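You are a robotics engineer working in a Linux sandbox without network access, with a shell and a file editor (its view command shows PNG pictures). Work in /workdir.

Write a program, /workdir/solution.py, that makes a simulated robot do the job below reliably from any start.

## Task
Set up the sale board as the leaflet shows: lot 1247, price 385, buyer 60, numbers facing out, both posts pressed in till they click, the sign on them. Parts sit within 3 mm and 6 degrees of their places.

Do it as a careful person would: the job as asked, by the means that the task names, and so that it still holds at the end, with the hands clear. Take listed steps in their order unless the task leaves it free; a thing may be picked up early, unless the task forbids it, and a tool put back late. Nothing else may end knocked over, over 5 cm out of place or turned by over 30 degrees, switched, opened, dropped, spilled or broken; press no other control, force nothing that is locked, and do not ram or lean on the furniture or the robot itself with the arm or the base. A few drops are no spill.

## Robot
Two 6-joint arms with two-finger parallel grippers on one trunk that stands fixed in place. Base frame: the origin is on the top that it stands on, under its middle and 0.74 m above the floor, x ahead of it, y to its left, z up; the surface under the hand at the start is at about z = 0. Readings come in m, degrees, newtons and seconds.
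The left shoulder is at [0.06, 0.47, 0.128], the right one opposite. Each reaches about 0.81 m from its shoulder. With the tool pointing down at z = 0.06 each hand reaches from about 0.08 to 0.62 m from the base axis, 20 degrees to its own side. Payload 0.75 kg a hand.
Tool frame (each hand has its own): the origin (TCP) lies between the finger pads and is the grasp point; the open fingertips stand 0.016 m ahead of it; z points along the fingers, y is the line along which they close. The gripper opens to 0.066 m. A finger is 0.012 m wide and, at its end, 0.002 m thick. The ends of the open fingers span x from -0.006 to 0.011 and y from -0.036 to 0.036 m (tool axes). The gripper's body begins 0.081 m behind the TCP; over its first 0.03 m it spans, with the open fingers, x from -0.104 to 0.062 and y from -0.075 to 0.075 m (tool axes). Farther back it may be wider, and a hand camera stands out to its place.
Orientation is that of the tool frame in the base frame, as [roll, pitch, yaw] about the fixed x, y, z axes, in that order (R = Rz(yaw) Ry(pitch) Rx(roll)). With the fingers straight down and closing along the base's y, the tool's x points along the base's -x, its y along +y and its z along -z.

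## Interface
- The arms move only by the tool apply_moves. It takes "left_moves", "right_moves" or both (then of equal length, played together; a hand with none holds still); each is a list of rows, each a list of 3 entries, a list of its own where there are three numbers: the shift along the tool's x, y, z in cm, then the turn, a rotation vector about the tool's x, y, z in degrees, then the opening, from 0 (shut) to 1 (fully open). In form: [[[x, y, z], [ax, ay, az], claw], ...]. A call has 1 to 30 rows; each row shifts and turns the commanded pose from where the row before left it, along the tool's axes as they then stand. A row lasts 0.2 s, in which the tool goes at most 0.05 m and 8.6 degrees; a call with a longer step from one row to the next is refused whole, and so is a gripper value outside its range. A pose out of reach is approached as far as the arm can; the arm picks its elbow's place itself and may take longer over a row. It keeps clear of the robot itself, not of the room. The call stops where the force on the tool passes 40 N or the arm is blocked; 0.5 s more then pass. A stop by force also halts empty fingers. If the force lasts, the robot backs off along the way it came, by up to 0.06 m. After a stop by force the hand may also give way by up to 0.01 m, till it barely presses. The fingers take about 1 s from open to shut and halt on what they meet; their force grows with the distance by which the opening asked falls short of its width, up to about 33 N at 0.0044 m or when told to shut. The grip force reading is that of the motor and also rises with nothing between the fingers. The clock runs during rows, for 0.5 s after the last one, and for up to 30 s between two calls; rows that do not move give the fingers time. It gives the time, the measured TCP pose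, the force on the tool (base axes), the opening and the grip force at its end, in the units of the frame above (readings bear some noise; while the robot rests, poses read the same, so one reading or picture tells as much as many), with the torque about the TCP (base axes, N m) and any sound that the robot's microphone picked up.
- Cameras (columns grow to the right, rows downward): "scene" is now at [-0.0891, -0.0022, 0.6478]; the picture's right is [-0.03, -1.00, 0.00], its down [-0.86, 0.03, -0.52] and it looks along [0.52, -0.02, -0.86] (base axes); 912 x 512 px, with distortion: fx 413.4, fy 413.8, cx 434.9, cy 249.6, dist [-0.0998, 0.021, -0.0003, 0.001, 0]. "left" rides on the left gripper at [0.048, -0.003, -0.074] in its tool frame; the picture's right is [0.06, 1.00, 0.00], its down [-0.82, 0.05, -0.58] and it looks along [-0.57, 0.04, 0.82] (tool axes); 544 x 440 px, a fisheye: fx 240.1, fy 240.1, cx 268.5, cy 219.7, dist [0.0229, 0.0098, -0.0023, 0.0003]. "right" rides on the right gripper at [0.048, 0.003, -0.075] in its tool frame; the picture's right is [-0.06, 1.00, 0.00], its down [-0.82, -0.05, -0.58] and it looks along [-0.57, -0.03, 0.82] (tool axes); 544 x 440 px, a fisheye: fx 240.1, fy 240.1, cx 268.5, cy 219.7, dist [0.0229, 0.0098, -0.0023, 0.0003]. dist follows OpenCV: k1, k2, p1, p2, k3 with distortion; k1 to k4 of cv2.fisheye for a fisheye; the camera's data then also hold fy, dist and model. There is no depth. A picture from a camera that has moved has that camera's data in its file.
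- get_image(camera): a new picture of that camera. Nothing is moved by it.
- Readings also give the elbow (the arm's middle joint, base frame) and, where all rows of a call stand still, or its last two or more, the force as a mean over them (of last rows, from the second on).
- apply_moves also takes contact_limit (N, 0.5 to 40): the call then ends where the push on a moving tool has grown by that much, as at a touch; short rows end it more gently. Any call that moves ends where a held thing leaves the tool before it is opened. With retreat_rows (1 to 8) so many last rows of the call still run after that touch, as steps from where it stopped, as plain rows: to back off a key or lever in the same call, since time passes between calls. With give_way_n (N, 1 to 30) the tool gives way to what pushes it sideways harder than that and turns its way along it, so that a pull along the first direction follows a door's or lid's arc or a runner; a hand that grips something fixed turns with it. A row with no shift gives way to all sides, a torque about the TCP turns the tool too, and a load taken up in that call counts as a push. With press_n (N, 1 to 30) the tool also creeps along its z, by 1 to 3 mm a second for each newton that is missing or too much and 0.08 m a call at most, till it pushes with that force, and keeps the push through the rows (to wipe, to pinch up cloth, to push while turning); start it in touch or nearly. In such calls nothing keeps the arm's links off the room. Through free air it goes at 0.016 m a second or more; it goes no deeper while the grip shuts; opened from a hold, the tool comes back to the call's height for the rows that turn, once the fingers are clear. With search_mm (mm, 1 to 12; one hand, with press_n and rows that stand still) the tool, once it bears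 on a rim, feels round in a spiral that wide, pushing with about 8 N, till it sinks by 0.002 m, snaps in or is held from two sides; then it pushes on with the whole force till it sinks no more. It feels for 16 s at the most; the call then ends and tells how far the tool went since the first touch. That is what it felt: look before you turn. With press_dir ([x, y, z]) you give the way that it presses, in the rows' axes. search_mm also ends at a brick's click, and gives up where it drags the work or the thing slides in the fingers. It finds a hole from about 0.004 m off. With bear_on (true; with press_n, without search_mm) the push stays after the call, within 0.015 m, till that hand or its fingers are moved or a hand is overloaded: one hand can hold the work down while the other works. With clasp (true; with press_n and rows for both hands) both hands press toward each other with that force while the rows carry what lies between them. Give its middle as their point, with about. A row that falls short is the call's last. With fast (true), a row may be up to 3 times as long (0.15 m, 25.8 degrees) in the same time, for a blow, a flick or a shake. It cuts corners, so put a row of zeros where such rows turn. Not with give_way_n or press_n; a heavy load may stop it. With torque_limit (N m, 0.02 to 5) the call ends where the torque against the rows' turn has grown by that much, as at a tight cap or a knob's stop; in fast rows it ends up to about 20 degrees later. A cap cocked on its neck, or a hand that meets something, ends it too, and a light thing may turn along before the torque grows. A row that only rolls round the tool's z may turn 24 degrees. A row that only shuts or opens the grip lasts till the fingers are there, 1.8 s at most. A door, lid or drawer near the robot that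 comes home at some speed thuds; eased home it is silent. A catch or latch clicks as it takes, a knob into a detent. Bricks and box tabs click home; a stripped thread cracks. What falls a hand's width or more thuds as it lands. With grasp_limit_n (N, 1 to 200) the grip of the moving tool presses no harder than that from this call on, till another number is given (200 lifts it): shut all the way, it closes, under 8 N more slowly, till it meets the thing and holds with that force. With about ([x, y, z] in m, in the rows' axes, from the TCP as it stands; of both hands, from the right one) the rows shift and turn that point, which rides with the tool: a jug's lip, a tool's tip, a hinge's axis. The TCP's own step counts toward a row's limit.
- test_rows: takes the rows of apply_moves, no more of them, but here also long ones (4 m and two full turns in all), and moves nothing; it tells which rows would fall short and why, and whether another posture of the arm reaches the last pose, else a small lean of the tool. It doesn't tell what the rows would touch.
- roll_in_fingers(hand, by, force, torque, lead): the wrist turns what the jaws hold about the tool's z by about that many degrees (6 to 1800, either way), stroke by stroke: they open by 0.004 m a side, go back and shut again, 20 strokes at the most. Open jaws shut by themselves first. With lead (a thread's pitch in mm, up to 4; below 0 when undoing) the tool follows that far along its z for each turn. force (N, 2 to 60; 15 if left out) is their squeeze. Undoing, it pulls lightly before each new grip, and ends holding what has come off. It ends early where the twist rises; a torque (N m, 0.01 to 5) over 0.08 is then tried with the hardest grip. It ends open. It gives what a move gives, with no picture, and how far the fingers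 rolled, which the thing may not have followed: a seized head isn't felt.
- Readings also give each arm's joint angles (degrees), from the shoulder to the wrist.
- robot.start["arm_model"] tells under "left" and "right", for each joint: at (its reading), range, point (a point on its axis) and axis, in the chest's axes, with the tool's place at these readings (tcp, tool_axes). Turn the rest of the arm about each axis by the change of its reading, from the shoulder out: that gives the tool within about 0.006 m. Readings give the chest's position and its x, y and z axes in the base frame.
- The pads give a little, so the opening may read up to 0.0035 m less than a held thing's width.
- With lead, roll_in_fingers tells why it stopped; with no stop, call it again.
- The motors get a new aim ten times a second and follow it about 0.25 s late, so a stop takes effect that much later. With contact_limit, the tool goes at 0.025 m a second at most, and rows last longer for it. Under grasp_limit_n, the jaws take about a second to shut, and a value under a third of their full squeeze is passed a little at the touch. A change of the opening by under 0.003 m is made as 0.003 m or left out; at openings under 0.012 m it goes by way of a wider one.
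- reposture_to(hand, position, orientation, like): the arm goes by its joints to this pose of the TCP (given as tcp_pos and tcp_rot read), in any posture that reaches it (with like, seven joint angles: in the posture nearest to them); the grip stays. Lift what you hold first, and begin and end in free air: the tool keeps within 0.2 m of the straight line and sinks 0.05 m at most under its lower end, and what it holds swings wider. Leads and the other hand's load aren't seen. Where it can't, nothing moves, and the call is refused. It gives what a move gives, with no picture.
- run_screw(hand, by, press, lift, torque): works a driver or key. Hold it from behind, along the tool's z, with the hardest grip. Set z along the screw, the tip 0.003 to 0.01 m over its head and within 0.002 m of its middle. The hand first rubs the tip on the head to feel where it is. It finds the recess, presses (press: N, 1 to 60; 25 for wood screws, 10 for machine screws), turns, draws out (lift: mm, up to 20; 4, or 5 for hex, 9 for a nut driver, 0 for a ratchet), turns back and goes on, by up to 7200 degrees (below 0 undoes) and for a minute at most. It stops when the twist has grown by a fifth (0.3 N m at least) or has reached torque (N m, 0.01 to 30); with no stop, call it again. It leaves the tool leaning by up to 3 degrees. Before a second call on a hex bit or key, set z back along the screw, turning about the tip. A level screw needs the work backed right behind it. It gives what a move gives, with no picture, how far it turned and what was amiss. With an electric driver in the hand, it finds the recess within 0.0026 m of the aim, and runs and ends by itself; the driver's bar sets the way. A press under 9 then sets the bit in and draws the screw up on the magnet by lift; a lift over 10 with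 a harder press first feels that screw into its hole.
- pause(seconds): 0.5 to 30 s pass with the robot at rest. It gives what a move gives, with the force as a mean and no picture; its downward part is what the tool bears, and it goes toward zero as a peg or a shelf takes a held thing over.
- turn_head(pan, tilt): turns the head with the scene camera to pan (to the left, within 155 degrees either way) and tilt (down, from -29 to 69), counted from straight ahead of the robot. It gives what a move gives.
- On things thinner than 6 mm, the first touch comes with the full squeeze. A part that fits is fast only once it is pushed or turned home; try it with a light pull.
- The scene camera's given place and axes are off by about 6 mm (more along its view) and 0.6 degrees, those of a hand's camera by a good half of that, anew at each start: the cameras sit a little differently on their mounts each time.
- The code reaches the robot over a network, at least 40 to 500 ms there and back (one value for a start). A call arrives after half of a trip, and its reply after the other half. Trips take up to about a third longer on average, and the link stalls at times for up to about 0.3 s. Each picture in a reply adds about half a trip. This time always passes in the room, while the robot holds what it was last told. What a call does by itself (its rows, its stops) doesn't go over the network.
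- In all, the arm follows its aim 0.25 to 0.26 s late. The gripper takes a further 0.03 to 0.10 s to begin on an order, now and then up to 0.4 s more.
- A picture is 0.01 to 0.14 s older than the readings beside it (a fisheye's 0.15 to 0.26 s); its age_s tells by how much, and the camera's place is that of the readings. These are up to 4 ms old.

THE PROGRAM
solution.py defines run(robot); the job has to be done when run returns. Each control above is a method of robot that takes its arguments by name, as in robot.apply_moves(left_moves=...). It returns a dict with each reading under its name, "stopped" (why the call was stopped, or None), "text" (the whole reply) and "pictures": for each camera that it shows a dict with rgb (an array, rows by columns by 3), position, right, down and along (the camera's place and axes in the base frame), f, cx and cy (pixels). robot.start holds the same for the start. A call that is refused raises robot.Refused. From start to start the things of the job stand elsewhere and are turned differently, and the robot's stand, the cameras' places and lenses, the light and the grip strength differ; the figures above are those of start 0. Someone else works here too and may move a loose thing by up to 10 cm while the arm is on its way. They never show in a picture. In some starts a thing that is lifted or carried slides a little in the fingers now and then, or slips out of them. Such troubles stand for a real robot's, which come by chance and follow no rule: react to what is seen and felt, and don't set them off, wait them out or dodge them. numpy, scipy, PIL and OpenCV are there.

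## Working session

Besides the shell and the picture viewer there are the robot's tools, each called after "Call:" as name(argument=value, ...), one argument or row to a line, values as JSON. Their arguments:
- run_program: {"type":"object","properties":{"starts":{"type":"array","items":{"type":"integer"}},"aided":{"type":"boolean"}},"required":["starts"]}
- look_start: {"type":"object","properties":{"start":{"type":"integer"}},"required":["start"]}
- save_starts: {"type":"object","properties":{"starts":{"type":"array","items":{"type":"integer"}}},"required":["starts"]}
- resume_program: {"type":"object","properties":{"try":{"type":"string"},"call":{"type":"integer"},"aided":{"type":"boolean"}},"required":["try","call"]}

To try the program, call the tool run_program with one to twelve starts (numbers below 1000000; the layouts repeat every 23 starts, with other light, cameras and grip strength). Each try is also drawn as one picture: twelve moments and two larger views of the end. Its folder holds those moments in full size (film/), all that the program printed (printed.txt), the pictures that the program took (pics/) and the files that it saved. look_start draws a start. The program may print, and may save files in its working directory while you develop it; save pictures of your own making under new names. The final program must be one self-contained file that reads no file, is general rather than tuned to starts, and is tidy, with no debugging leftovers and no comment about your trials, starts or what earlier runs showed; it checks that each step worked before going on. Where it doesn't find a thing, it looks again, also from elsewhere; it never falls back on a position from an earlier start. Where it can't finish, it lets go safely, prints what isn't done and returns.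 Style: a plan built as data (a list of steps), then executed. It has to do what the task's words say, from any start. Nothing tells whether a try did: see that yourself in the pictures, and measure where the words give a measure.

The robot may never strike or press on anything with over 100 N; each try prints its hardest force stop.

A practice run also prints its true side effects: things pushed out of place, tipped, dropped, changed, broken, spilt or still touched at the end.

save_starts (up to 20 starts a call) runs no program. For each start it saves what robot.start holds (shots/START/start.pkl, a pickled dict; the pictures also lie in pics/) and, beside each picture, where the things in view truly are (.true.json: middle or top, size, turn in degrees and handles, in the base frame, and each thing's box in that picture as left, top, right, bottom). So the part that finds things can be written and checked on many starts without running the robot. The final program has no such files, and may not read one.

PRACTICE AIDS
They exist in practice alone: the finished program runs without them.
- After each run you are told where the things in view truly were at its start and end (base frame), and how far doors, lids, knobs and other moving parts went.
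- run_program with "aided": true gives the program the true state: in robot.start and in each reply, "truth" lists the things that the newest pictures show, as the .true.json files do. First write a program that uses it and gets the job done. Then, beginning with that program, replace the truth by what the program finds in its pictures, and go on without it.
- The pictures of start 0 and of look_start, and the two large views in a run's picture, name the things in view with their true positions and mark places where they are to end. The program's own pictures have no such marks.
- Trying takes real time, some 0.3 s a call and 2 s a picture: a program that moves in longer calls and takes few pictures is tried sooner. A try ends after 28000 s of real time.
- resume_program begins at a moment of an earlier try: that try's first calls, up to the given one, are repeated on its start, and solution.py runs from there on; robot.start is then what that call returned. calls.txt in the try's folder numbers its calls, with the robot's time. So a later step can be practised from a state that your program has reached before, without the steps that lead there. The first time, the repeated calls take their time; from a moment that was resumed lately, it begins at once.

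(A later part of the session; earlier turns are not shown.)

```bash
cd /workdir; cat src/40_belief.py
```

```text
# ---------------------------------------------------------------- what is where

SHAPES = dict(board=BOARD, leaflet=LEAFLET, sign=SIGN, holder=HOLDER, post=POST, **BLOCKS)
STOCK = dict(board=1, leaflet=1, sign=1, holder=1, post=2, **{paint: len(DIGITS[paint]) for paint in DIGITS})
LIGHT = ('sign', 'post', *DIGITS)
# The seats that a thing offers to each kind of thing.
SEATS = dict(holder=dict(post=[shift(x * MM, 0, 4 * MM) for x in (-28, 28)]),
             board=dict(post=[shift(x * MM, y * MM, (z - POST_DEPTH) * MM) for x, y, z in HOLES],
                        sign=[shift(0, HOLES[0][1] * MM, (HOLES[0][2] - POST_DEPTH + POST_SHOULDER) * MM)],
                        **{paint: [shift(x * MM, y * MM, (z - POCKET_DEPTH) * MM) for x, y, z in row]
                           for paint, row in POCKETS.items()}))


def spread(x, y, z, about_x, about_y, about_z):
    return np.array([x * MM, y * MM, z * MM, about_x * DEG, about_y * DEG, about_z * DEG])


def on_table(millimetres, degrees):
    return spread(millimetres, millimetres, .2, .15, .15, degrees)


def seated(shape):
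    return spread(.5, .5, .5, 1.2, min(.018 / shape.high[0], 1.2), .03 / shape.high[0])


def cocked(shape):
    return spread(8, 1, 5, 2, min(.45 / shape.high[0], 20), 2)


SCENE_ERROR, MOUNT_ERROR = spread(5, 5, 9, .6, .6, .6), spread(2.5, 2.5, 5, .4, .4, .4)
JOINT_ERROR = np.array([.8, .8, .8, 2.5, 2.5, 2.5]) * DEG
SAG_ERROR = np.array([.01, .15, .2, 1.2, 1.2, .01]) * DEG
SLACK = np.array([.08, .08, .1, .22, .22, .22]) * DEG


def weight_moments(hand, q):
    """The moments (N m) of the arm's own weight about its joints."""
    _, shoulder, elbow, roll, pitch, _, _ = links(hand, q)
    masses = [(.8, shoulder @ pose(.7 * ELBOW)), (.8, elbow @ shift(z=.15)), (.9, pitch @ shift(z=.09))]
    moments = np.zeros(q.shape)
    for joint, frame, axis, first in ((1, shoulder, 1, 0), (2, elbow, 1, 1), (3, roll, 2, 2), (4, pitch, 1, 2)):
        lever = sum(mass * (at - frame)[..., :3, 3] for mass, at in masses[first:])
        moments[..., joint] = (np.cross(lever, -9.8 * UP) * frame[..., :3, axis]).sum(-1)
    return moments


def tool_reading(reply, hand):
    return pose(reply[hand + '_tcp_pos'], Rotation.from_euler('xyz', reply[hand + '_tcp_rot'], True).as_matrix())


def convincing(kind, fit, more=0):
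    """Whether a fit is good enough; very plain edges make up for an odd colour, unless more is asked."""
    if fit is None:
        return False
    least_edges, least_fill = dict(leaflet=(.45, .5), post=(.5, .45), sign=(.55, .25)).get(kind, (.55, .5))
    painted = fit.fill > (least_fill / 3 if fit.edges > .8 and not more else least_fill)
    return painted and fit.edges > least_edges + more and fit.u @ fit.u < 40


def find_on_mat(view, kind, rests, known):
    """The best fit of a thing to pixels that no known body explains: its pose laid flat, and as fitted."""
    shape, solids, fits = SHAPES[kind], Solids(known), []
    size = norm(shape.high - shape.low)
    for rest in rests:
        for T in likely_poses(view, shape, rest, known):
            root = carry(inv(T) @ pose(apply(T, shape.middle)[0])) * spread(
                2 + 15 * size, 2 + 15 * size, 3, .7, .7, 2 + .5 / size)
            fit = fit_shape(view, shape, T, known, root, tries=1)
            if convincing(kind, fit, .1) and fit.count >= 18 and solids.distance(
                    apply(fit.pose, shape.centres)).min() > 3 * MM:
                fits.append((fit.edges + .3 * fit.fill, fit, rest))
    if not fits:
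        return None
    _, fit, rest = max(fits, key=lambda entry: entry[0])
    flat = fit.pose @ inv(rest)
    return shift(*flat[:2, 3]) @ turn(2, np.arctan2(flat[1, 0], flat[0, 0])) @ rest, fit.pose


class Thing:
    """A thing, posed relative to its parent: the table (None), a hand or another thing.
    It is upset once it may lie anyhow, and snug while it is sure to sit in a seat of its parent."""

    def __init__(self, kind, row):
        self.kind, self.shape, self.row = kind, SHAPES[kind], row
        self.name = kind + ' block' * (kind in DIGITS)
        self.parent, self.relative, self.prints, self.stops = None, np.eye(4), {}, []
        self.found = self.upset = self.snug = False

    @property
    def known(self):
        return self.found and (not isinstance(self.parent, Thing) or self.parent.known)

    def odds(self):
        """The log odds of each of a block's digits (columns) in each of its turnovers (rows)."""
        odds = np.zeros((len(TURNOVERS), len(DIGITS[self.kind]))) - [[0], [0], [3], [3]]
        for (turnover, _), (_, read) in self.prints.items():
            odds[turnover] += read
        return odds


class Belief:
    """A Kalman filter. Its state has rows of six: the scene camera's error; for each arm the errors of its
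    camera's mount, of its joints' zeros, of their sag and of their slack; then each thing's error."""

    ARM_ROWS = dict(left=1, right=5)

    def __init__(self, start):
        kinds = [kind for kind, count in STOCK.items() for _ in range(count)]
        self.stock = [Thing(kind, 9 + n) for n, kind in enumerate(kinds)]
        self.board, self.leaflet, _, holder, *posts = self.stock[:6]
        self.balances, self.mat, self.looks = {}, None, dict.fromkeys(HANDS, 0)
        self.angles, self.openings, self.mounts, self.snags = {}, {}, {}, []
        errors = np.concatenate([SCENE_ERROR] + 2 * [MOUNT_ERROR, JOINT_ERROR, SAG_ERROR, SLACK])
        self.x, self.P = np.zeros((9 + len(kinds), 6)), np.diag(np.pad(errors, (0, 6 * len(kinds))) ** 2)
        self.read(start)
        for hand in HANDS:
            self.mounts[hand] = inv(tool_reading(start, hand)) @ View(hand, start['pictures'][hand], self.balances).told
        for post, seat in zip(posts, SEATS['holder']['post']):
            self.set(post, holder, seat, spread(.7, .7, .5, 1, 1, .1))
            post.snug = True

    @property
    def things(self):
        return [thing for thing in self.stock if thing.known]

    @property
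    def held(self):
        return next((thing for thing in self.things if thing.parent in HANDS), None)

    def read(self, reply):
        """Takes in the arms' readings; the slack of an arm that has moved is known less well."""
        for hand in HANDS:
            angles = inverse(hand, tool_reading(reply, hand))
            kept = np.exp(-norm(angles - self.angles.get(hand, angles)) / .6)
            row = self.ARM_ROWS[hand] + 3
            span = slice(6 * row, 6 * row + 6)
            self.x[row] *= kept
            self.P[span] *= kept
            self.P[:, span] *= kept
            self.P[span, span] += (1 - kept ** 2) * np.diag(SLACK ** 2)
            self.angles[hand], self.openings[hand] = angles, reply[hand + '_gripper_width']

    def joint_error(self, hand, q, x=None):
        x, row = self.x if x is None else x, self.ARM_ROWS[hand]
        return x[..., row + 1, :] + x[..., row + 2, :] * weight_moments(hand, q) + x[..., row + 3, :]

    def joints(self, hand, x=None):
        return self.angles[hand] + self.joint_error(hand, self.angles[hand], x)

    def where(self, what, x=None):
        """The true pose of a thing, of a hand's tool or of the table (None)."""
        x = self.x if x is None else x
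        if what is None:
            return np.eye(4)
        if what in HANDS:
            return forward(what, self.joints(what, x))
        return self.where(what.parent, x) @ what.relative @ twist(x[..., what.row, :])

    def eye(self, view, x):
        if view.camera in HANDS:
            return self.where(view.camera, x) @ self.mounts[view.camera] @ twist(x[..., self.ARM_ROWS[view.camera], :])
        return view.told @ twist(x[..., 0, :])

    def all(self, kind):
        return [thing for thing in self.things if thing.kind == kind]

    def bodies(self, without=()):
        """Every thing and the robot, without the given things and arms."""
        bodies = [(thing.shape, self.where(thing)) for thing in self.things if thing not in without]
        for hand in set(HANDS) - set(without):
            bodies += arm_bodies(hand, self.joints(hand), self.openings[hand])
        return bodies + [(BODY, np.eye(4))]

    def linearise(self, function):
        """A pose that depends on the state, its derivative and a square root of its covariance."""
        T = function(self.x)
        H = untwist(inv(T) @ function(self.x + 1e-6 * np.eye(self.x.size).reshape(-1, *self.x.shape))).T / 1e-6
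        return T, H, np.linalg.cholesky(H @ self.P @ H.T + np.diag(spread(.05, .05, .05, .02, .02, .02) ** 2))

    def absorb(self, H, root, u, information):
        gain = np.linalg.solve(root, H @ self.P).T
        self.x += (gain @ u).reshape(-1, 6)
        self.P -= gain @ (np.eye(6) - np.linalg.inv(np.eye(6) + information)) @ gain.T
        for thing in self.stock:
            thing.relative = thing.relative @ twist(self.x[thing.row])
        self.x[9:] = 0

    def loosen(self, thing, amount, frame=None):
        """Adds doubt to a thing's pose, along and about the axes of a frame. If none is given, it lies at the
        thing's middle and has the thing's own axes if that is in a seat, else the base's."""
        T, span = self.where(thing), slice(6 * thing.row, 6 * thing.row + 6)
        if frame is None:
            frame = pose(apply(T, thing.shape.middle)[0], T[:3, :3] if isinstance(thing.parent, Thing) else np.eye(3))
        root = carry(inv(T) @ frame) * amount
        self.P[span, span] += root @ root.T

    def set(self, thing, parent, relative, amount):
        """Gives a thing a pose that owes nothing to what was known of it."""
        span = slice(6 * thing.row, 6 * thing.row + 6)
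        thing.parent, thing.relative, thing.found = parent, relative, True
        self.P[span] = self.P[:, span] = 0
        self.loosen(thing, amount)

    def hand_over(self, thing, parent):
        """Gives a thing another parent and keeps what is known of its pose."""
        thing.relative, H, _ = self.linearise(lambda x: inv(self.where(parent, x)) @ self.where(thing, x))
        thing.parent, thing.snug, F = parent, False, np.eye(self.x.size)
        F[6 * thing.row:6 * thing.row + 6] = H
        self.P = F @ self.P @ F.T

    def insist(self, function, amount):
        """Takes in that a pose which depends on the state is the identity, within an amount."""
        T, H, root = self.linearise(function)
        A = root / amount[:, None]
        self.absorb(H, root, np.linalg.solve(np.eye(6) + A.T @ A, A.T @ (untwist(inv(T)) / amount)), A.T @ A)

    def fit(self, view, shape, where, others, guess=None):
        """Fits a shape whose pose depends on the state; gives the fit and what it takes to absorb it."""
        view.eye = self.eye(view, self.x)
        T, H, root = self.linearise(lambda x: inv(self.eye(view, x)) @ where(x))
        return fit_shape(view, shape, view.eye @ T, others, root, guess), H, root

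    def sight(self, view, thing, guess=None):
        """Like fit, for a thing. The fit is None if the thing is hidden, or a post seen end on, which mirrors."""
        fit, H, root = self.fit(view, thing.shape, lambda x: self.where(thing, x), self.bodies([thing]), guess)
        thing.fit = fit  #dev
        sight_line = unit(apply(inv(self.where(thing)), view.eye[:3, 3])[0] - thing.shape.middle)
        end_on = thing.kind == 'post' and abs(sight_line[2]) > np.cos(13 * DEG)
        return fit if fit and fit.count >= 14 and not end_on else None, H, root

    def track(self, view, thing, guess=None, more=0):
        """Whether a thing shows at its place; if so, the state is corrected by it."""
        fit, H, root = self.sight(view, thing, guess)
        if convincing(thing.kind, fit, more):
            self.absorb(H, root, fit.u, fit.information)
        return convincing(thing.kind, fit, more)

    def upsets(self, thing):
        """The ever larger ways in which a thing may have left its pose, each as the arguments of loosen."""
        if thing.parent in HANDS:
            return [(spread(.7, .7, 8, .3, .3, .3),), (spread(6, .5, 9, 1, 15, 1), self.where(thing.parent) @ pose(PAD))]
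        if thing.parent:
            return [(spread(2, 2, 4, 3, 3, 3),), (cocked(thing.shape),), (spread(4, 4, 8, 9, 9, 5),)]
        return [(spread(7, 7, 1.2, .15, .15, .6 / norm(thing.shape.high)),)]

    def follow(self, view, thing):
        """Like track, but the thing may have slid or been nudged. One that has plainly left its place is lost."""
        fit, H, root = self.sight(view, thing)
        if fit is None:
            return False
        usual = chosen = self.P
        for size, upset in enumerate(self.upsets(thing)):
            if thing.snug or convincing(thing.kind, fit) and (fit.edges > .8 or fit.count < 40):
                break
            self.P = usual.copy()
            self.loosen(thing, *upset)
            wider = self.sight(view, thing)
            note('miss', view.camera, thing.kind, thing.row, upset[0][4] / DEG, [f and (f.count, round(f.edges, 2), round(f.fill, 2), round(f.u @ f.u)) for f in (fit, wider[0])]) if not convincing(thing.kind, fit) or merit(wider[0]) > merit(fit) + .1 else 0  #dev
            if convincing(thing.kind, wider[0]) and merit(wider[0]) > merit(fit) + .1 * (size + convincing(thing.kind, fit)):
                (fit, H, root), chosen = wider, self.P
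        self.P = chosen
        thing.fit = fit  #dev
        if convincing(thing.kind, fit):
            self.absorb(H, root, fit.u, fit.information)
            return True
        gone = fit.fill < .25 and fit.count > 20 or fit.count > 50 and thing.parent is None
        if gone and fit.edges < .45 and thing.parent not in HANDS and thing is not self.leaflet:
            self.lose(thing)
        return False

    def lose(self, thing):
        note('lost', thing.kind, thing.row)  #dev
        thing.parent, thing.prints, thing.stops, thing.upset = None, {}, [], thing.kind in LIGHT
        thing.found = thing.snug = False

    def discover(self, view, thing):
        """Seeks a missing thing on the mat; one that was upset also lying down, and in the vacant seats."""
        view.eye = self.eye(view, self.x)
        rests = resting_poses(thing.shape)[::2] if thing.upset else [np.eye(4)]
        if found := find_on_mat(view, thing.kind, rests, self.bodies()):
            self.set(thing, None, found[0], on_table(25, 15))
            self.track(view, thing, found[1])
            note('found', view.camera, thing.kind, thing.row, found[0][:3, 3], found[0][2, :3], round(thing.fit.edges, 2), round(thing.fit.fill, 2)) if thing.fit else 0  #dev
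            return True
        for parent in self.things if thing.upset else ():
            for seat in SEATS.get(parent.kind, {}).get(thing.kind, ()):
                if not any(other.parent is parent and norm((other.relative - seat)[:3, 3]) < .01 for other in self.things):
                    for amount in (spread(1.5, 1.5, 4, 3, 6, 2), cocked(thing.shape)):
                        self.set(thing, parent, seat, amount)
                        if self.track(view, thing, more=.2):
                            return True
                    thing.parent, thing.found = None, False
        return False

    def observe(self, view):
        """Follows the known things, seeks the missing ones and reads the blocks; gives the things seen."""
        if view.camera in HANDS:
            self.angles[view.camera] = inverse(view.camera, view.told @ inv(self.mounts[view.camera]))
            self.looks[view.camera] += 1
            if self.looks[view.camera] <= 2:
                self.learn_fingers(view)
        followed = [thing for thing in self.stock if thing is not self.leaflet or view.camera == 'scene']
        seen, absent = [thing for thing in followed if thing.known and self.follow(view, thing)], set()
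        for thing in self.stock:
            if thing.found or thing.kind in absent:
                continue
            if self.discover(view, thing):
                seen.append(thing)
            else:
                absent.add(thing.kind)
        for thing in seen:
            if thing.kind in DIGITS and not thing.snug:
                self.read_block(view, thing)
        return seen

    def read_block(self, view, block):
        """Reads a block's faces where this picture shows them more finely than those before."""
        view.eye, T, others = self.eye(view, self.x), self.where(block), Solids(self.bodies([block]))
        for key in np.ndindex(len(TURNOVERS), len(PRINTS)):
            detail, read = read_print(view, block.kind, T @ TURNOVERS[key[0]], *PRINTS[key[1]], others)
            if detail > .95 * block.prints.get(key, (0, 0))[0]:
                block.prints[key] = detail, read

    def identify(self, paint, digit):
        """The block that bears a digit, its turnover, the log odds of this and the block next most likely."""
        blocks, column = self.all(paint), DIGITS[paint].index(digit)
        odds, cases = [block.odds() for block in blocks], {}
        for columns in itertools.permutations(range(len(DIGITS[paint])), len(blocks)):
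            total = sum(table[:, k].max() for table, k in zip(odds, columns))
            found = {(None, 0): total}
            if column in columns:
                n = columns.index(column)
                found = {(blocks[n], k): total + v - odds[n][:, column].max() for k, v in enumerate(odds[n][:, column])}
            cases.update({case: max(value, cases.get(case, -np.inf)) for case, value in found.items()})
        ranked = sorted(cases, key=cases.get, reverse=True) + [(None, 0)]
        return *ranked[0], cases[ranked[0]] - cases[ranked[1]], ranked[1][0]

    def learn_fingers(self, view):
        """Corrects the camera's mount by the outlines of its hand's fingertips."""
        hand = view.camera
        for side in (-1, 1):
            slide = shift(y=side * self.openings[hand] / 2)
            rest = Shape([(corners, 'robot') for corners in FINGERS[side].corners[1:]])
            others = self.bodies([hand]) + [(rest, self.where(hand) @ slide)]
            fit, H, root = self.fit(view, FINGERTIPS[side], lambda x: self.where(hand, x) @ slide, others)
            if fit and fit.edges > .6:
                self.absorb(H, root, fit.u, fit.information / 2)

    def learn_mat(self, view):
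        """The mat's rectangle, from the green pixels that hang together with its middle."""
        green = cv2.morphologyEx(view.hues[MAT].astype(np.uint8), cv2.MORPH_OPEN, np.ones((5, 5), np.uint8))
        _, labels, stats, _ = cv2.connectedComponentsWithStats(green)
        large = stats[:, cv2.CC_STAT_AREA] > .1 * stats[1:, cv2.CC_STAT_AREA].max()
        spots = view.on_level(view.rays(np.argwhere(large[labels] & (labels > 0))[::5, ::-1]), 0)
        (x0, y0, _), (x1, y1, _) = np.percentile(spots, (.1, 99.9), 0) / MM
        self.mat = view.mat = box(x0, x1, y0, y1, 0, 0)[::2]
```

```bash
cd /workdir; cat src/70_arms.py src/65_planner.py
```

```text
# ---------------------------------------------------------------- moving

STIFFNESS = np.array([60, 255, 225, 90, 150, 10])
FAST, BRISK, SLOW = .045, .015, .006


class Arms:
    """Moves the hands through true poses, making up for the joints' errors and for their friction."""

    def __init__(self, robot, belief):
        self.robot, self.belief, self.reply = robot, belief, robot.start
        self.orders = {hand: None for hand in HANDS}
        self.claws = {hand: 1. for hand in HANDS}
        self.trims = {hand: np.zeros((2, 6)) for hand in HANDS}
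        self.rising = {hand: np.zeros(6, bool) for hand in HANDS}
        self.unsure, self.startled, self.sounds, self.grasp = set(HANDS), set(), '', 0.

    def take_in(self, reply):
        self.reply, self.sounds = reply, self.sounds + str(reply.get('heard', ''))
        self.belief.read(reply)
        held = self.belief.held
        if held and (self.belief.openings[held.parent] < self.grasp - 3.5 * MM or 'left the tool' in str(reply['stopped'])):
            self.startled.add(held.parent)
            self.belief.lose(held)
            raise Trouble(f'the {held.name} has slipped from the fingers')

    def lag(self, hand, q, rising):
        """By how much each joint comes to rest beyond its order, after it has risen or fallen."""
        weight = weight_moments(hand, q)[1]
        usual = np.where(rising, [-.12, .04 * weight, 0, -.22, -.22, -.22], [.12, .24 * weight, .7, .22, .22, .22])
        return usual * DEG + self.trims[hand][rising.astype(int), np.arange(6)]

    def settle(self, hand):
        """In free air: makes the order known again after a call that changed it."""
        if hand in self.unsure:
            q = self.belief.angles[hand]
            T = forward(hand, q - self.lag(hand, q, np.ones(6, bool)) / 2 - self.lag(hand, q, np.zeros(6, bool)) / 2)
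            self.orders[hand] = T
            with contextlib.suppress(self.robot.Refused):
                reply = self.robot.reposture_to(
                    hand=hand, position=T[:3, 3].tolist(), like=self.reply[hand + '_joint angles'],
                    orientation=Rotation.from_matrix(T[:3, :3]).as_euler('xyz', True).tolist())
                self.unsure.discard(hand)
                self.take_in(reply)

    def rows(self, hand, orders):
        rows, T = [], self.orders[hand]
        for target in orders:
            step = untwist(inv(T) @ target)
            step = np.r_[np.round(step[:3] * 100, 2), np.round(step[3:] / DEG, 1)] + 0.
            T = T @ twist(step * np.repeat([.01, DEG], 3))
            rows.append(([step[:3].tolist(), step[3:].tolist(), self.claws[hand]], T))
        return rows

    def send(self, hand, orders, **options):
        """Plays the orders; gives the last reply. A stop or a pose out of reach ends them early."""
        rows = self.rows(hand, orders)
        for first in range(0, len(rows), 30):
            moves, reached = zip(*rows[first:first + 30])
            reply = self.robot.apply_moves(**{hand + '_moves': list(moves)}, **options)
            cut_short = reply['stopped'] or any('out of reach' in key for key in reply)
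            self.orders[hand] = tool_reading(reply, hand) if cut_short else reached[-1]
            if cut_short:
                self.unsure.add(hand)
            self.take_in(reply)
            if cut_short:
                break
        return self.reply

    def orders_for(self, hand, way, stride, push=np.zeros(3)):
        """The orders that lead through true joint angles. Where a joint turns back, its play is taken up first;
        where it goes on by a little, it keeps the lag that it has."""
        here, order, rising = self.belief.angles[hand], inverse(hand, self.orders[hand]), self.rising[hand].copy()
        play = np.sort([self.lag(hand, here, np.full(6, up)) for up in (False, True)], 0) + [[-.5 * DEG], [.5 * DEG]]
        orders, lag = [], np.clip(here - order, *play)
        surplus = lag - self.lag(hand, here, rising)
        for q in way:
            there = q - self.belief.joint_error(hand, q - self.belief.joint_error(hand, q))
            moving = abs(there - here) > .04 * DEG
            surplus *= np.where(moving & ((there > here) != rising), 0, np.exp(-abs(there - here) / (2 * DEG)))
            rising = np.where(moving, there > here, rising)
            taken_up = np.where(moving, self.lag(hand, here, rising) + surplus, lag)
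            stops = [here - lag - .8 * (taken_up - lag)] if abs(taken_up - lag).max() > .5 * DEG else []
            lag = np.where(moving, self.lag(hand, there, rising) + surplus, lag)
            strain = jacobian(hand, q)[:3].T @ push / STIFFNESS
            for stop, longest in zip(stops + [there - lag + strain], [FAST] * len(stops) + [stride]):
                probe = forward(hand, np.linspace(order, stop, 9))
                steps = untwist(inv(probe[:-1]) @ probe[1:]) * 8
                count = np.ceil(max(norm(steps[:, :3]).max() / longest, norm(steps[:, 3:]).max() / (8 * DEG), 1))
                orders += list(forward(hand, np.linspace(order, stop, int(count) + 1)[1:]))
                order = stop
            here = there
        return orders, rising

    def follow(self, hand, way, stride, free=True, push=np.zeros(3), **options):
        """Goes through true joint angles and rests. In free air it learns how the joints lag."""
        orders, rising = self.orders_for(hand, way, stride, push)
        before = self.belief.angles[hand]
        reply = self.send(hand, orders + orders[-1:], **options)
        q, self.rising[hand] = self.belief.angles[hand], rising
        gap = norm((forward(hand, way[-1]) - self.belief.where(hand))[:3, 3])
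        note('gap', round(gap / MM, 1), stride) if free and gap > .008 else 0  #dev
        if free and (reply['stopped'] or gap > .015 + stride / 3):
            self.startled.add(hand)
            raise Trouble(f'the {hand} hand was held up on its way')
        if free and hand not in self.unsure and stride < FAST:
            miss = q - inverse(hand, self.orders[hand]) - self.lag(hand, q, rising)
            moved = np.where(rising, q - before, before - q) > .3 * DEG
            self.trims[hand][rising.astype(int), np.arange(6)] += .25 * moved * np.clip(miss, -DEG, DEG)
        return reply

    def line(self, hand, T, stride=SLOW, **options):
        """Takes the tool straight to a true pose."""
        start = self.belief.where(hand)
        step = untwist(inv(start) @ T)
        shares = np.linspace(0, 1, 2 + int(norm(step[:3]) / max(stride, .012)))[1:]
        return self.follow(hand, inverse(hand, start @ twist(np.outer(shares, step))), stride, **options)

    def miss(self, hand, T):
        """How far the fingertips, or what they hold, are from where a tool pose has them; height counts less."""
        held = self.belief.held
        points = apply(held.relative, np.vstack(held.shape.corners)) if held else FINGER_PIECES[0]
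        return norm(apply(T - self.belief.where(hand), points) * (1, 1, .3)).max()

    def reach(self, hand, T, tolerance):
        """Like line, with a few nudges after it if the tool rests too far off."""
        for _ in range(4):
            self.line(hand, T, BRISK)
            if self.miss(hand, T) < tolerance:
                break

    def open_to(self, hand, opening):
        self.claws[hand] = round(min(opening / FULL_OPENING, 1.), 3)
        return self.send(hand, [self.orders[hand]])

    def travel(self, hand, q, opening=None, short=0.):
        """Takes a free way to true joint angles, or till that far short of them.
        An empty hand opens or shuts to `opening` on the way."""
        self.settle(hand)
        widest = max(self.belief.openings[hand], opening or 0)
        way = Room(self.belief, hand).route(self.belief.joints(hand), q, widest)
        if way is None:
            raise Trouble(f'there is no free way for the {hand} hand')
        if opening is not None:
            self.claws[hand] = round(min(opening / FULL_OPENING, 1.), 3)
        tools = forward(hand, np.array(way))
        gaps = norm(tools[:, :3, 3] - tools[-1, :3, 3])
        if (gaps >= short).any():
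            self.follow(hand, way[:1 + np.flatnonzero(gaps >= short)[-1]], FAST)

    def park(self, hand):
        if norm((self.belief.joints(hand) - PARKED[hand]) * EFFORT) > .02:
            self.travel(hand, PARKED[hand])

    def draw_in(self, hand):
        """Parks a hand before anything is known of the table: first up and in, then round."""
        self.settle(hand)
        q = self.belief.joints(hand)
        upright = np.array([0, -5, 80, 0, 105, 0]) * DEG
        self.follow(hand, [np.r_[q[0], upright[1:]], upright, PARKED[hand]], FAST)
# ---------------------------------------------------------------- planning

BACK, LIFT = shift(z=-.047), shift(z=.038)
TAKING_ROOM, LEAVING_ROOM = 12 * MM, 9 * MM

# A grip is the tool's pose in a thing's frame, first with open jaws and then shut, for they turn a skew thing square.
Grip = namedtuple('Grip', 'open shut span width cost')
# A leg begins a way over some stops on the table to one of the goals; to press a post there are no stops at all.
Leg = namedtuple('Leg', 'hand grip stops goal cost')
Drag = namedtuple('Drag', 'hand grip path blockers cost')


def grips_on(shape, anchors, jaws, tilts):
    """The grips that leave the palm clear, of all anchors (pose, cost), jaws and tilts about their closing line.
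    Jaws are: their yaw when open and when shut (degrees), the thing's width for each (mm), and a cost."""
    solid, grips = Solids([(shape, np.eye(4))]), []
    for (anchor, extra), (yaw, square, span, width, cost), half, tilt in itertools.product(anchors, jaws, (0, 180), tilts):
        tools = anchor @ turn(2, (np.array([yaw, square]) + half) * DEG) @ turn(1, tilt * DEG) @ DOWN @ pose(-PAD)
        if solid.distance(apply(tools[1], GRIPPER[GRIPPER_SIDE == 0])).min() > 8 * MM:
            grips.append(Grip(*tools, span * MM, width * MM, cost + extra))
    return grips


def round_jaws(width):
    return [(yaw, yaw, width, width, 0) for yaw in range(0, 180, 15)]


FLAT_JAWS = [(0, 0, 18, 18, 0)]
BLOCK_JAWS = FLAT_JAWS + [(90, 90, 40, 40, 1), (66, 66, 44, 42, 3), (114, 114, 44, 42, 3)] + [
    (side * yaw, 0, span, 18, cost) for yaw, span, cost in ((15, 26, 2), (30, 33, 4)) for side in (-1, 1)]
BLOCK_GRIPS = grips_on(BLOCKS['white'], [(T @ shift(z=.035), 0) for T in TURNOVERS[::2]], BLOCK_JAWS,
                       range(-70, 71, 10))
GRIPS = dict(sign=grips_on(SIGN, [(shift(x * MM, 0, .026), (x / 40) ** 2) for x in range(-60, 61, 20)], FLAT_JAWS,
                           range(-50, 51, 10)),
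             post=grips_on(POST, [(shift(z=.043), 0)], round_jaws(14), range(-50, 1, 10))
             + grips_on(POST, [(shift(z=.043), 0)], round_jaws(14)[::6], [*range(-130, -59, 10), *range(60, 131, 10)]),
             pin=grips_on(POST, [(shift(z=.0855), 0)], round_jaws(8), range(-50, 51, 10)),
             board=grips_on(BOARD, [(shift(-.095, y * MM, (height + 19) * MM), 0) for _, _, _, height, y, _ in STEPS],
                            [(0, 0, 12, 12, 0)], range(-50, 51, 10)),
             **dict.fromkeys(DIGITS, BLOCK_GRIPS))


def stances(tools):
    """The tool at a grip, backed away from it and lifted from it."""
    return np.array([tools, tools @ BACK, LIFT @ tools])


def awkwardness(hand, tools, allowance=0.):
    """The cost of gripping at tool poses, by their lean and by the joints' leeway; infinite out of reach."""
    lean = np.arccos(np.clip(-tools[..., 2, 2], -1, 1))
    costs = (lean / (30 * DEG)) ** 2 + (tools[..., 2, 1] / .12) ** 2
    worthwhile = (costs < 9) & (norm(tools[..., :3, 3] - HAND_LENGTH * tools[..., :3, 2] - SHOULDER[hand]) < .61)
    spare = np.full(costs.shape, -np.inf)
    spare[worthwhile] = leeway(hand, inverse(hand, stances(tools[worthwhile]))).min(0)
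    return np.where(spare > -allowance, costs + np.clip(1 - spare / (5 * DEG), 0, 2) ** 2, np.inf)


def crowding(room, tools, openings):
    """The cost of what stands close to the hand at tool poses, and of mishaps there; infinite where it would touch."""
    q = inverse(room.hand, stances(tools))
    spare = room.clearance(q.reshape(-1, 6), np.tile(openings, 3), loaded=False).reshape(3, -1).min(0)
    mishaps = sum(np.exp(-(((tools - snag) / (.7, .7, .7, .04)) ** 2).sum((1, 2))) for snag in room.snags)
    return np.where(spare > .5 * MM, np.clip((8 * MM - spare) / (4 * MM), 0, 9) ** 2 + 3 * mishaps, np.inf)


def table_sites(belief, thing, rests, count, keep_clear):
    """Free places on the mat for a thing: those planned for it before, and new ones, most where both hands reach."""
    count *= len(BLOCK_GRIPS) // len(GRIPS[thing.kind])
    x, y = RANDOM.uniform(.07, .56, 12 * count), RANDOM.normal(0, RANDOM.choice([.06, .2], 12 * count))
    sites = pose(np.c_[x, y, 0 * x]) @ turn(2, RANDOM.uniform(-np.pi, np.pi, len(x))) @ RANDOM.choice(rests, len(x))
    sites, solids = np.array([*thing.stops, *sites]), Solids(belief.bodies([thing, *HANDS]) + list(keep_clear))
    for points in (thing.shape.centres, np.vstack(thing.shape.corners), thing.shape.outline[::3]):
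        points = apply(sites, points)
        on_mat = ((points > belief.mat.min(0) + .03) & (points < belief.mat.max(0) - .03))[..., :2].all((1, 2))
        sites = sites[on_mat & (solids.distance(points).min(1) > .018)] if len(sites) else sites
    return sites[:count]


class Transfer:
    """The ways to take a thing to one of its goal poses, or aside if it has none, with stops at spare sites.

    Its tables run over site, hand and grip. Site 0 is where the thing is; the last grip is the one it is held by.
    """

    def __init__(self, belief, thing, goals, spares):
        self.held = thing.parent in HANDS and (HANDS.index(thing.parent), len(GRIPS[thing.kind]))
        width = belief.openings[thing.parent] if self.held else 0
        self.grips = GRIPS[thing.kind] + [Grip(inv(thing.relative), inv(thing.relative), width, width, 0)]
        opened, shut, self.spans, _, extras = (np.array(column) for column in zip(*self.grips))
        self.sites, self.goals = np.array([belief.where(thing), *goals, *spares]), len(goals)
        self.tools = self.sites[:, None] @ opened
        self.rooms = [Room(belief, hand, [thing, other], arm_bodies(other, PARKED[other], FULL_OPENING))
                      for hand, other in (HANDS, HANDS[::-1])]
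        allowances = np.zeros(self.tools.shape[:2])
        allowances[1 + len(goals):], allowances[:, -1] = -1.5 * DEG, DEG
        self.costs = np.stack([awkwardness(hand, self.tools, allowances) + extras for hand in HANDS], 1)
        self.costs += norm(self.sites[:, :2, 3] - self.sites[0, :2, 3])[:, None, None]
        self.unchecked = np.isfinite(self.costs)
        self.becomes = np.array([abs(opened[:-1] - T).sum((1, 2)).argmin() for T in shut[:-1]] + [len(shut) - 1])
        self.barred = np.tile(np.where(self.becomes == np.arange(len(shut)), 0, np.inf), (len(self.sites), 1, 1))
        self.barred[0] = np.inf
        if thing.parent is belief.board:
            self.costs[0] += self.barred[-1]
        self.ends = np.arange(len(self.sites)) <= (len(goals) or np.inf)
        self.relay_cost = 3.5 if thing.kind in DIGITS else 7

    def cheapest(self):
        """The cost and the links (site, hand, grip) of the best way, as far as the tables know."""
        onward = np.where(self.ends, 0, np.inf)
        for _ in range(3):
            puts = self.costs + self.barred + onward[:, None, None]
            takes = self.costs + puts.min(0)[:, self.becomes]
            takes[..., -1] = np.inf
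            onward = np.where(self.ends, 0, takes.min((1, 2)) + self.relay_cost)
        hand, grip = self.held or divmod(takes[0].argmin(), len(self.grips))
        cost, links = puts[:, hand, grip].min() if self.held else takes[0, hand, grip], [(0, hand, grip)]
        while np.isfinite(cost):
            site = puts[:, hand, self.becomes[grip]].argmin()
            links.append((site, hand, self.becomes[grip]))
            if self.ends[site]:
                break
            hand, grip = divmod(takes[site].argmin(), len(self.grips))
            links.append((site, hand, grip))
        return cost, links

    def first_leg(self):
        """Checks the best way for room, with the next best grips at its sites, till one stands."""
        for _ in range(200):
            cost, links = self.cheapest()
            doubtful = [link for link in links[bool(self.held):] if self.unchecked[link]]
            if not np.isfinite(cost):
                break
            if not doubtful:
                (_, hand, grip), last = links[0], links[-1][0]
                stops = [self.sites[site] for site, _, _ in links[1::2] if site > self.goals]
                note('plan', round(cost, 1), [(int(s), HANDS[h][0], int(g), round(float(self.costs[s, h, g]), 1)) for s, h, g in links])  #dev
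                return Leg(HANDS[hand], self.grips[grip], stops, last - 1, cost)
            for site, hand, grip in doubtful:
                waiting = np.flatnonzero(self.unchecked[site, hand])
                batch = np.union1d([grip], waiting[np.argsort(self.costs[site, hand, waiting])[:8]])
                batch = batch[self.unchecked[site, hand, batch]]
                if len(batch):
                    openings = self.spans[batch] + (LEAVING_ROOM if site else TAKING_ROOM)
                    self.costs[site, hand, batch] += crowding(self.rooms[hand], self.tools[site, batch], openings)
                    self.unchecked[site, hand, batch] = False
        return None


def plan_leg(belief, thing, goals, rests, keep_clear=()):
    """The first leg of a transfer; more and more spare sites are tried while the best way is awkward."""
    best = None
    for count, good_enough in ((5, 5), (200, 14), (900, 0)):
        transfer = Transfer(belief, thing, goals, table_sites(belief, thing, rests, count, keep_clear))
        leg = transfer.first_leg()
        if leg and (best is None or leg.cost < best.cost):
            best = leg
        if best and best.cost < good_enough or goals and np.isinf(transfer.costs[1:1 + len(goals)]).all():
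            break
    return best


def plan_press(belief, post):
    """The best grip on the pin of a post that stands in its hole, or None."""
    tools, legs = belief.where(post) @ np.array([grip.open for grip in GRIPS['pin']]), []
    for hand in HANDS:
        costs = awkwardness(hand, tools)
        best = np.argsort(costs)[:min(np.isfinite(costs).sum(), 40)]
        if len(best):
            costs[best] += crowding(Room(belief, hand, [post]), tools[best], np.full(len(best), 8 * MM + TAKING_ROOM))
            legs += [Leg(hand, GRIPS['pin'][k], None, None, costs[k]) for k in best if np.isfinite(costs[k])]
    return min(legs, key=lambda leg: leg.cost, default=None)


def remoteness(boards, spots, hands):
    """How far spots on the board lie outside the easy reach of those hands, for each of the board's poses."""
    spots = apply(boards, spots)
    reach = np.min([norm(spots + .285 * UP - SHOULDER[hand]) for hand in hands], 0)
    return ((np.maximum(reach - .58, 0) ** 2 + np.maximum(.19 - spots[..., 0], 0) ** 2) / .03 ** 2).sum(-1)


def plan_drags(belief, spots, movable):
    """Pulls on the board's labels that bring spots on it within reach: the first of them for either hand, and for
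    each hand. The board trails the hand as on a pivot. Blockers are the movable things that must go first."""
    board = belief.board
    start, centre, gyration = belief.where(board), np.array([0, .026, 0]), .15
    loose = [thing for thing in belief.things if thing is not board and thing.parent is None]
    outlines = [apply(belief.where(thing), thing.shape.outline) for thing in loose] + [np.vstack(BODY.corners)]
    tolls = np.array([4 if thing in movable else np.inf for thing in loose] + [np.inf])
    opened, efforts, pulls = np.array([grip.open for grip in GRIPS['board']]), {}, []
    pivots = apply(opened, PAD)[:, 0] * (1, 1, 0)
    for hand in HANDS:
        efforts[hand] = awkwardness(hand, start @ opened)
        reached = np.isfinite(efforts[hand])
        if reached.any():
            efforts[hand][reached] += crowding(Room(belief, hand), start @ opened[reached], np.full(reached.sum(), .026))

    def gaps(T):
        return np.array([norm(np.maximum(abs(apply(inv(T), points)) - BOARD.high, 0)[:, :2]).min() for points in outlines])

    first_gaps = gaps(start)
    for pivot, heading in itertools.product(np.unique(pivots.round(4), axis=0), np.arange(0, 360, 10) * DEG):
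        path, step, blocked = [start], np.array([np.cos(heading), np.sin(heading), 0]) * .01, np.zeros(len(tolls), bool)
        worst = np.array([efforts[hand] for hand in HANDS]) + np.where(norm(pivots - pivot) < MM, 0, np.inf)
        for _ in range(24):
            lever = path[-1][:3, :3] @ (pivot - centre)
            swing = np.cross(lever, step)[2] / (gyration ** 2 + lever @ lever)
            path = path + [pose(step) @ path[-1] @ pose(pivot) @ turn(2, swing) @ pose(-pivot)]
            blocked = blocked | (gaps(path[-1]) < np.minimum(.012 + .0008 * len(path), first_gaps - MM))
            worst = np.maximum(worst, [awkwardness(hand, path[-1] @ opened) for hand in HANDS])
            cost = tolls[blocked].sum() + .15 * len(path) + worst.min()
            if np.isinf(cost):
                break
            hand, grip = divmod(worst.argmin(), len(opened))
            blockers = [thing for thing, there in zip(loose, blocked) if there]
            pulls.append(Drag(HANDS[hand], GRIPS['board'][grip], path, blockers, cost))
    ends, drags = np.array([start] + [pull.path[-1] for pull in pulls]), {}
    for hands in (HANDS, HANDS[:1], HANDS[1:]) if pulls else ():
        remote = remoteness(ends, spots, HANDS) + 5 * remoteness(ends, spots[:1], hands)
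        best = (remote[1:] + [pull.cost for pull in pulls]).argmin()
        if remote[1 + best] < remote[0] - 2:
            drags[best] = pulls[best]
    return list(drags.values())
```

```bash
cd /workdir; sed -n 130,283p src/30_view.py; cat dev/ed.py; cat dev/chk.py
```

```text
    spots, tangents = apply(T, points), unit((b - a)[edge]) @ T[:3, :3].T
    rays, ranges, pixels = unit(spots - origin), norm(spots - origin), view.project(spots)
    across = unit(np.cross(rays, tangents))
    normals = unit(view.project(spots + 1e-5 * tangents) - pixels)[:, ::-1] * (-1, 1)
    normals *= np.sign(((view.project(spots + 1e-5 * across) - pixels) * normals).sum(1))[:, None]
    fan = unit(rays + np.array([0, 2, -2])[:, None, None] * across / focal)
    fan[0] = unit(apply(T, points + (.1 * MM * bisector - eased)[edge]) - origin)
    depth, owner, paint, colour = (v.reshape(3, len(edge), *v.shape[1:])
                                   for v in Solids([(shape, T)] + others).cast(origin, fan.reshape(-1, 3)))
    beyond = (owner < 0) & ~view.over_mat(view.on_level(fan, 0))
    paint[beyond], colour[beyond] = WHITE, ROOM_COLOUR
    hidden = (depth[0] < ranges - 1.5 * MM) | ((owner > 0) & (depth < ranges))[1:].any(0)
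    rim = rim[edge]
    hidden |= rim & ((depth < ranges - 12 * MM) | (owner > 0))[1:].any(0)
    inward = (np.cross(T[:3, 2], tangents) * across).sum(1) > 0
    colour[1, rim & inward] *= .6
    colour[2, rim & ~inward] *= .6
    tints, rises = TINT_CHANGES[paint[1], paint[2]], norm(colour[1]) > norm(colour[2])
    shades = np.maximum(np.c_[rises, ~rises], .7 * (paint[1:] != WOOD).any(0)[:, None])
    keep = ~hidden & (tints.any(1) | (norm(colour[1] - colour[2]) > 35) & ~beyond[1:].any(0))
    doubts = .4 ** 2 + np.bincount(edge[keep], minlength=len(a))[edge] * (.25 ** 2 + (.2 * MM * focal / ranges) ** 2)
    shares = (1 - unit(b - a)[edge] ** 2) * np.where((owner[1] == 0) != (owner[2] == 0), 1, .4)[:, None]
    return Marks(*(v[keep] for v in (points, pixels, normals, tints, shades, doubts, shares)))


def find_edges(view, marks, reach):
    """For each mark: the pixel of the best matching edge across it, and how plain that edge is (0 to 1).
    Where the tint should change, an edge counts only as far as it does."""
    steps = np.arange(-reach - 2, reach + 2.1, .5)
    across = marks.pixels[:, None] + steps[:, None] * marks.normals[:, None]
    tangents = marks.normals[:, None, ::-1] * (-1, 1)
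    profile = sum(view.colours(across + s * tangents) for s in (-1.3, 0, 1.3)) / 3
    tint, wanted = (unit(profile) * unit(marks.tints)[:, None]).sum(2), norm(marks.tints)[:, None]
    change, rise = profile[:, 4:-2] - profile[:, 2:-4], norm(profile[:, 4:-2]) - norm(profile[:, 2:-4])
    tinted = norm(change) * np.clip((tint[:, 6:] - tint[:, :-6]) / (.35 * wanted + 1e-9), 0, 1)
    slope = .85 * np.where(wanted > 0, tinted, np.maximum(rise * marks.shades[:, :1], -rise * marks.shades[:, 1:]))
    before, here, after, steps = slope[:, :-2], slope[:, 1:-1], slope[:, 2:], steps[4:-4]
    worth = ((here >= before) & (here > after)) * np.clip(here, 0, 25) * np.exp(-.5 * (steps / (.8 * reach)) ** 2)
    best = np.arange(len(worth)), worth.argmax(1)
    bow = np.minimum(before[best] - 2 * here[best] + after[best], -1e-6)
    offsets = steps[best[1]] + .25 * np.clip((before[best] - after[best]) / bow, -1, 1)
    return marks.pixels + offsets[:, None] * marks.normals, np.clip((here[best] - 2) / 10, 0, 1) * (worth[best] > 0)


def colour_fill(view, shape, T, others):
    """The share of a shape's pixels that have the paint expected there, or None if too little of it shows."""
    spots = apply(T, np.vstack([RANDOM.dirichlet(np.full(len(corners), 2 / len(corners)), count) @ corners
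                                for corners, count in zip(shape.corners, np.where(shape.radii < .15, 150, 700))]))
    spots = spots[view.holds(view.project(spots))]
    _, owner, paint, _ = Solids([(shape, T)] + others).cast(view.eye[:3, 3], unit(spots - view.eye[:3, 3]))
    own = owner == 0
    return view.hues[(paint[own], *view.cells(view.project(spots[own])))].mean() if own.sum() > 25 else None


def merit(fit):
    return fit.edges + .2 * fit.fill - .004 * fit.u @ fit.u - 2 / fit.count if fit else -np.inf


def fit_shape(view, shape, T, others, root, guess=None, tries=3):
    """Fits the pose T @ twist(root @ u) to the picture, where u is standard normal beforehand."""
    def pixels_at(u, points):
        return view.project(apply(T @ twist(u @ root.T), points))

    def sensitivity(u, marks):
        moved = pixels_at(u + 1e-4 * np.eye(6), marks.points) - pixels_at(u, marks.points)
        return np.clip((moved * marks.normals).sum(-1).T / 1e-4, -300, 300)

    def match(swarm, n):
        pixels = pixels_at(swarm, few.points)
        slopes = view.slope(2 ** int(np.clip(np.log2(spread) - 1 - n, 0, 3)))[view.cells(pixels)]
        steps = np.einsum('snac,na->snc', slopes, few.normals)
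        tinted = np.tanh(1.5 * (steps[..., :3] * few.tints).sum(-1) / (norm(few.tints) ** 2 + 1e-9))
        shaded = np.tanh(3 * np.maximum(steps[..., 3] * few.shades[:, 0], -steps[..., 3] * few.shades[:, 1]))
        found = np.where(few.tints.any(1), tinted * (.7 + .3 * shaded), .6 * shaded)
        return (found * view.holds(pixels)).mean(1) - .003 * (swarm ** 2).sum(1)

    def refine(u):
        for reach in (4, 3, 2):
            marks = edge_marks(view, shape, T @ twist(root @ u), others)
            if len(marks.points) < 8:
                return None
            found, plain = find_edges(view, marks, reach)
            misses, J, step = ((marks.pixels - found) * marks.normals).sum(1), sensitivity(u, marks), np.zeros(6)
            for _ in range(6):
                weights = plain / marks.doubts / (1 + ((misses + J @ step) / (.4 * reach)) ** 2) ** 2
                information = J.T * weights @ J
                step = -np.linalg.solve(information + np.eye(6), J.T * weights @ misses + u)
            u = u + step
        fitted = T @ twist(root @ u)
        close = 1 + .25 * MM * view.focal[0] / norm(fitted[:3, 3] - view.eye[:3, 3])
        met = (plain > .15) & (abs(misses + J @ step) < close)
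        edges = ((met @ marks.shares + 3 * met.mean()) / (marks.shares.sum(0) + 3)).min()
        fill = colour_fill(view, shape, fitted, others)
        return None if fill is None else Fit(fitted, u, information, len(met), edges, fill)

    if guess is not None:
        return refine(np.linalg.solve(root, untwist(inv(T) @ guess)))
    marks = edge_marks(view, shape, T, others)
    if len(marks.points) < 8:
        return None
    few = Marks(*(v[::1 + len(marks.points) // 150] for v in marks))
    spread, best = np.percentile(norm(sensitivity(np.zeros(6), few)), 80), refine(np.zeros(6))
    for _ in range(tries if spread > 1.2 else 0):
        if best and best.edges > .9:
            break
        swarm = anneal(match, 1.2 * RANDOM.normal(size=(600, 6)), .6, int(min(np.log2(spread), 4)) + 1)
        best = max(best, refine(swarm[0]), key=merit)
    return best


def likely_poses(view, shape, rest, known):
    """Poses on the mat, the likeliest first, at which a shape explains pixels that the known bodies don't."""
    covered, evidence = np.zeros(view.hues.shape, bool), np.zeros(view.hues.shape, np.float32)
    for body, T in known:
        for corners, paint in zip(body.corners, body.paints):
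            covered[paint] |= view.cover(apply(T, corners))
    covered[WHITE] |= ~view.cover(view.mat)
    size = np.sort(shape.high - shape.low)
    inset = min(size[0] / 5, 10 * MM)
    for paint in set(shape.paints):
        signs = np.where(view.hues[paint] & ~covered[paint], 1., np.where(covered.any(0), 0., -1.))
        evidence[paint] = cv2.GaussianBlur(signs, (0, 0), 1)
    pixels = np.argwhere(evidence[shape.paints[0]] > 0)[:, ::-1]
    if len(pixels) < 15:
        return []
    middle = apply(rest, shape.middle)[0]
    spots = view.on_level(view.rays(pixels[RANDOM.integers(len(pixels), size=20000)]), middle[2])
    spots = spots[view.over_mat(spots)][:3000, :2]
    if len(spots) < 100:
        return []

    a, b, one, other = np.repeat(shape.edges[:len(shape.edge_paints)], 3, 0).transpose(1, 0, 2)
    points, paints = a + (b - a) * np.resize([.17, .5, .83], len(a))[:, None], np.repeat(shape.edge_paints, 3)
    outward, lengths = inset * unit(one + other), np.sqrt(norm(b - a))

    def poses_of(swarm):
        return pose(swarm * (1, 1, 0)) @ turn(2, swarm[:, 2]) @ shift(*-middle[:2]) @ rest

    def match(swarm, _):
        T = poses_of(swarm)
        toward = apply(inv(T), view.eye[:3, 3]) - points
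        outline = lengths * (((toward * one).sum(-1) > 0) != ((toward * other).sum(-1) > 0))
        inner, outer = (view.project(apply(T, points + s * outward)) for s in (-1, 1))
        gains = 1.5 * evidence[(paints, *view.cells(inner))] - evidence[(paints, *view.cells(outer))]
        return (gains * outline * view.holds(inner)).sum(1) / (outline.sum(1) + 1e-9)

    jitter = np.array([2 * inset, 2 * inset, 6 * inset / size[2]])
    swarm = anneal(match, np.c_[spots, RANDOM.uniform(-np.pi, np.pi, len(spots))], jitter, 3)
    swarm, picks = swarm[match(swarm, 0) > .4], []
    while len(swarm) and len(picks) < 8:
        picks.append(swarm[0])
        swarm = swarm[(norm(swarm[:, :2] - swarm[0, :2]) > 3 * inset) | (np.cos(swarm[:, 2] - swarm[0, 2]) < .9)]
    return poses_of(np.array(picks)) if picks else []
def sub(f,a,b):
    f='/workdir/src/'+f if '/' not in f else f
    s=open(f).read(); assert s.count(a)==1,(f,a[:60],s.count(a)); open(f,'w').write(s.replace(a,b))
def between(f,a,z,b):
    """replaces from a up to (not including) z"""
    f='/workdir/src/'+f if '/' not in f else f
    s=open(f).read(); assert s.count(a)==1,(f,a[:60],s.count(a)); i=s.index(a); j=s.index(z,i+1) if z else len(s); open(f,'w').write(s[:i]+b+s[j:])
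"""chk.py RUN: did each try do the job (by the last truth seen of each thing)? plus counts"""
import sys,glob,pickle,re,numpy as np
W=dict(one=('1',0,3),two=('2',0,2),four=('4',0,1),seven=('7',0,0),three=('3',1,2),eight=('8',1,1),five=('5',1,0),six=('6',2,1),zero=('0',2,0))
for run in sys.argv[1:]:
  for d in sorted(glob.glob(f'/workdir/runs/{int(run):03d}_start*'),key=lambda d:int(d.split('start')[1])):
    N=open(d+'/notes.txt').read()
    e=[float(x) for x in re.findall(r'entered (-?[\d.]+)',N)]
    tr=re.findall(r'\[(\d+) [^\]]*\] TROUBLE (.*)',N)
    print(d.split('/')[-1],'entries',len(e),'miss',sum(x<3.5 for x in e),'legs',N.count('====='),'lost',N.count('] lost'),'|','; '.join(f'{n} {t}' for n,t in tr)[:400])
```

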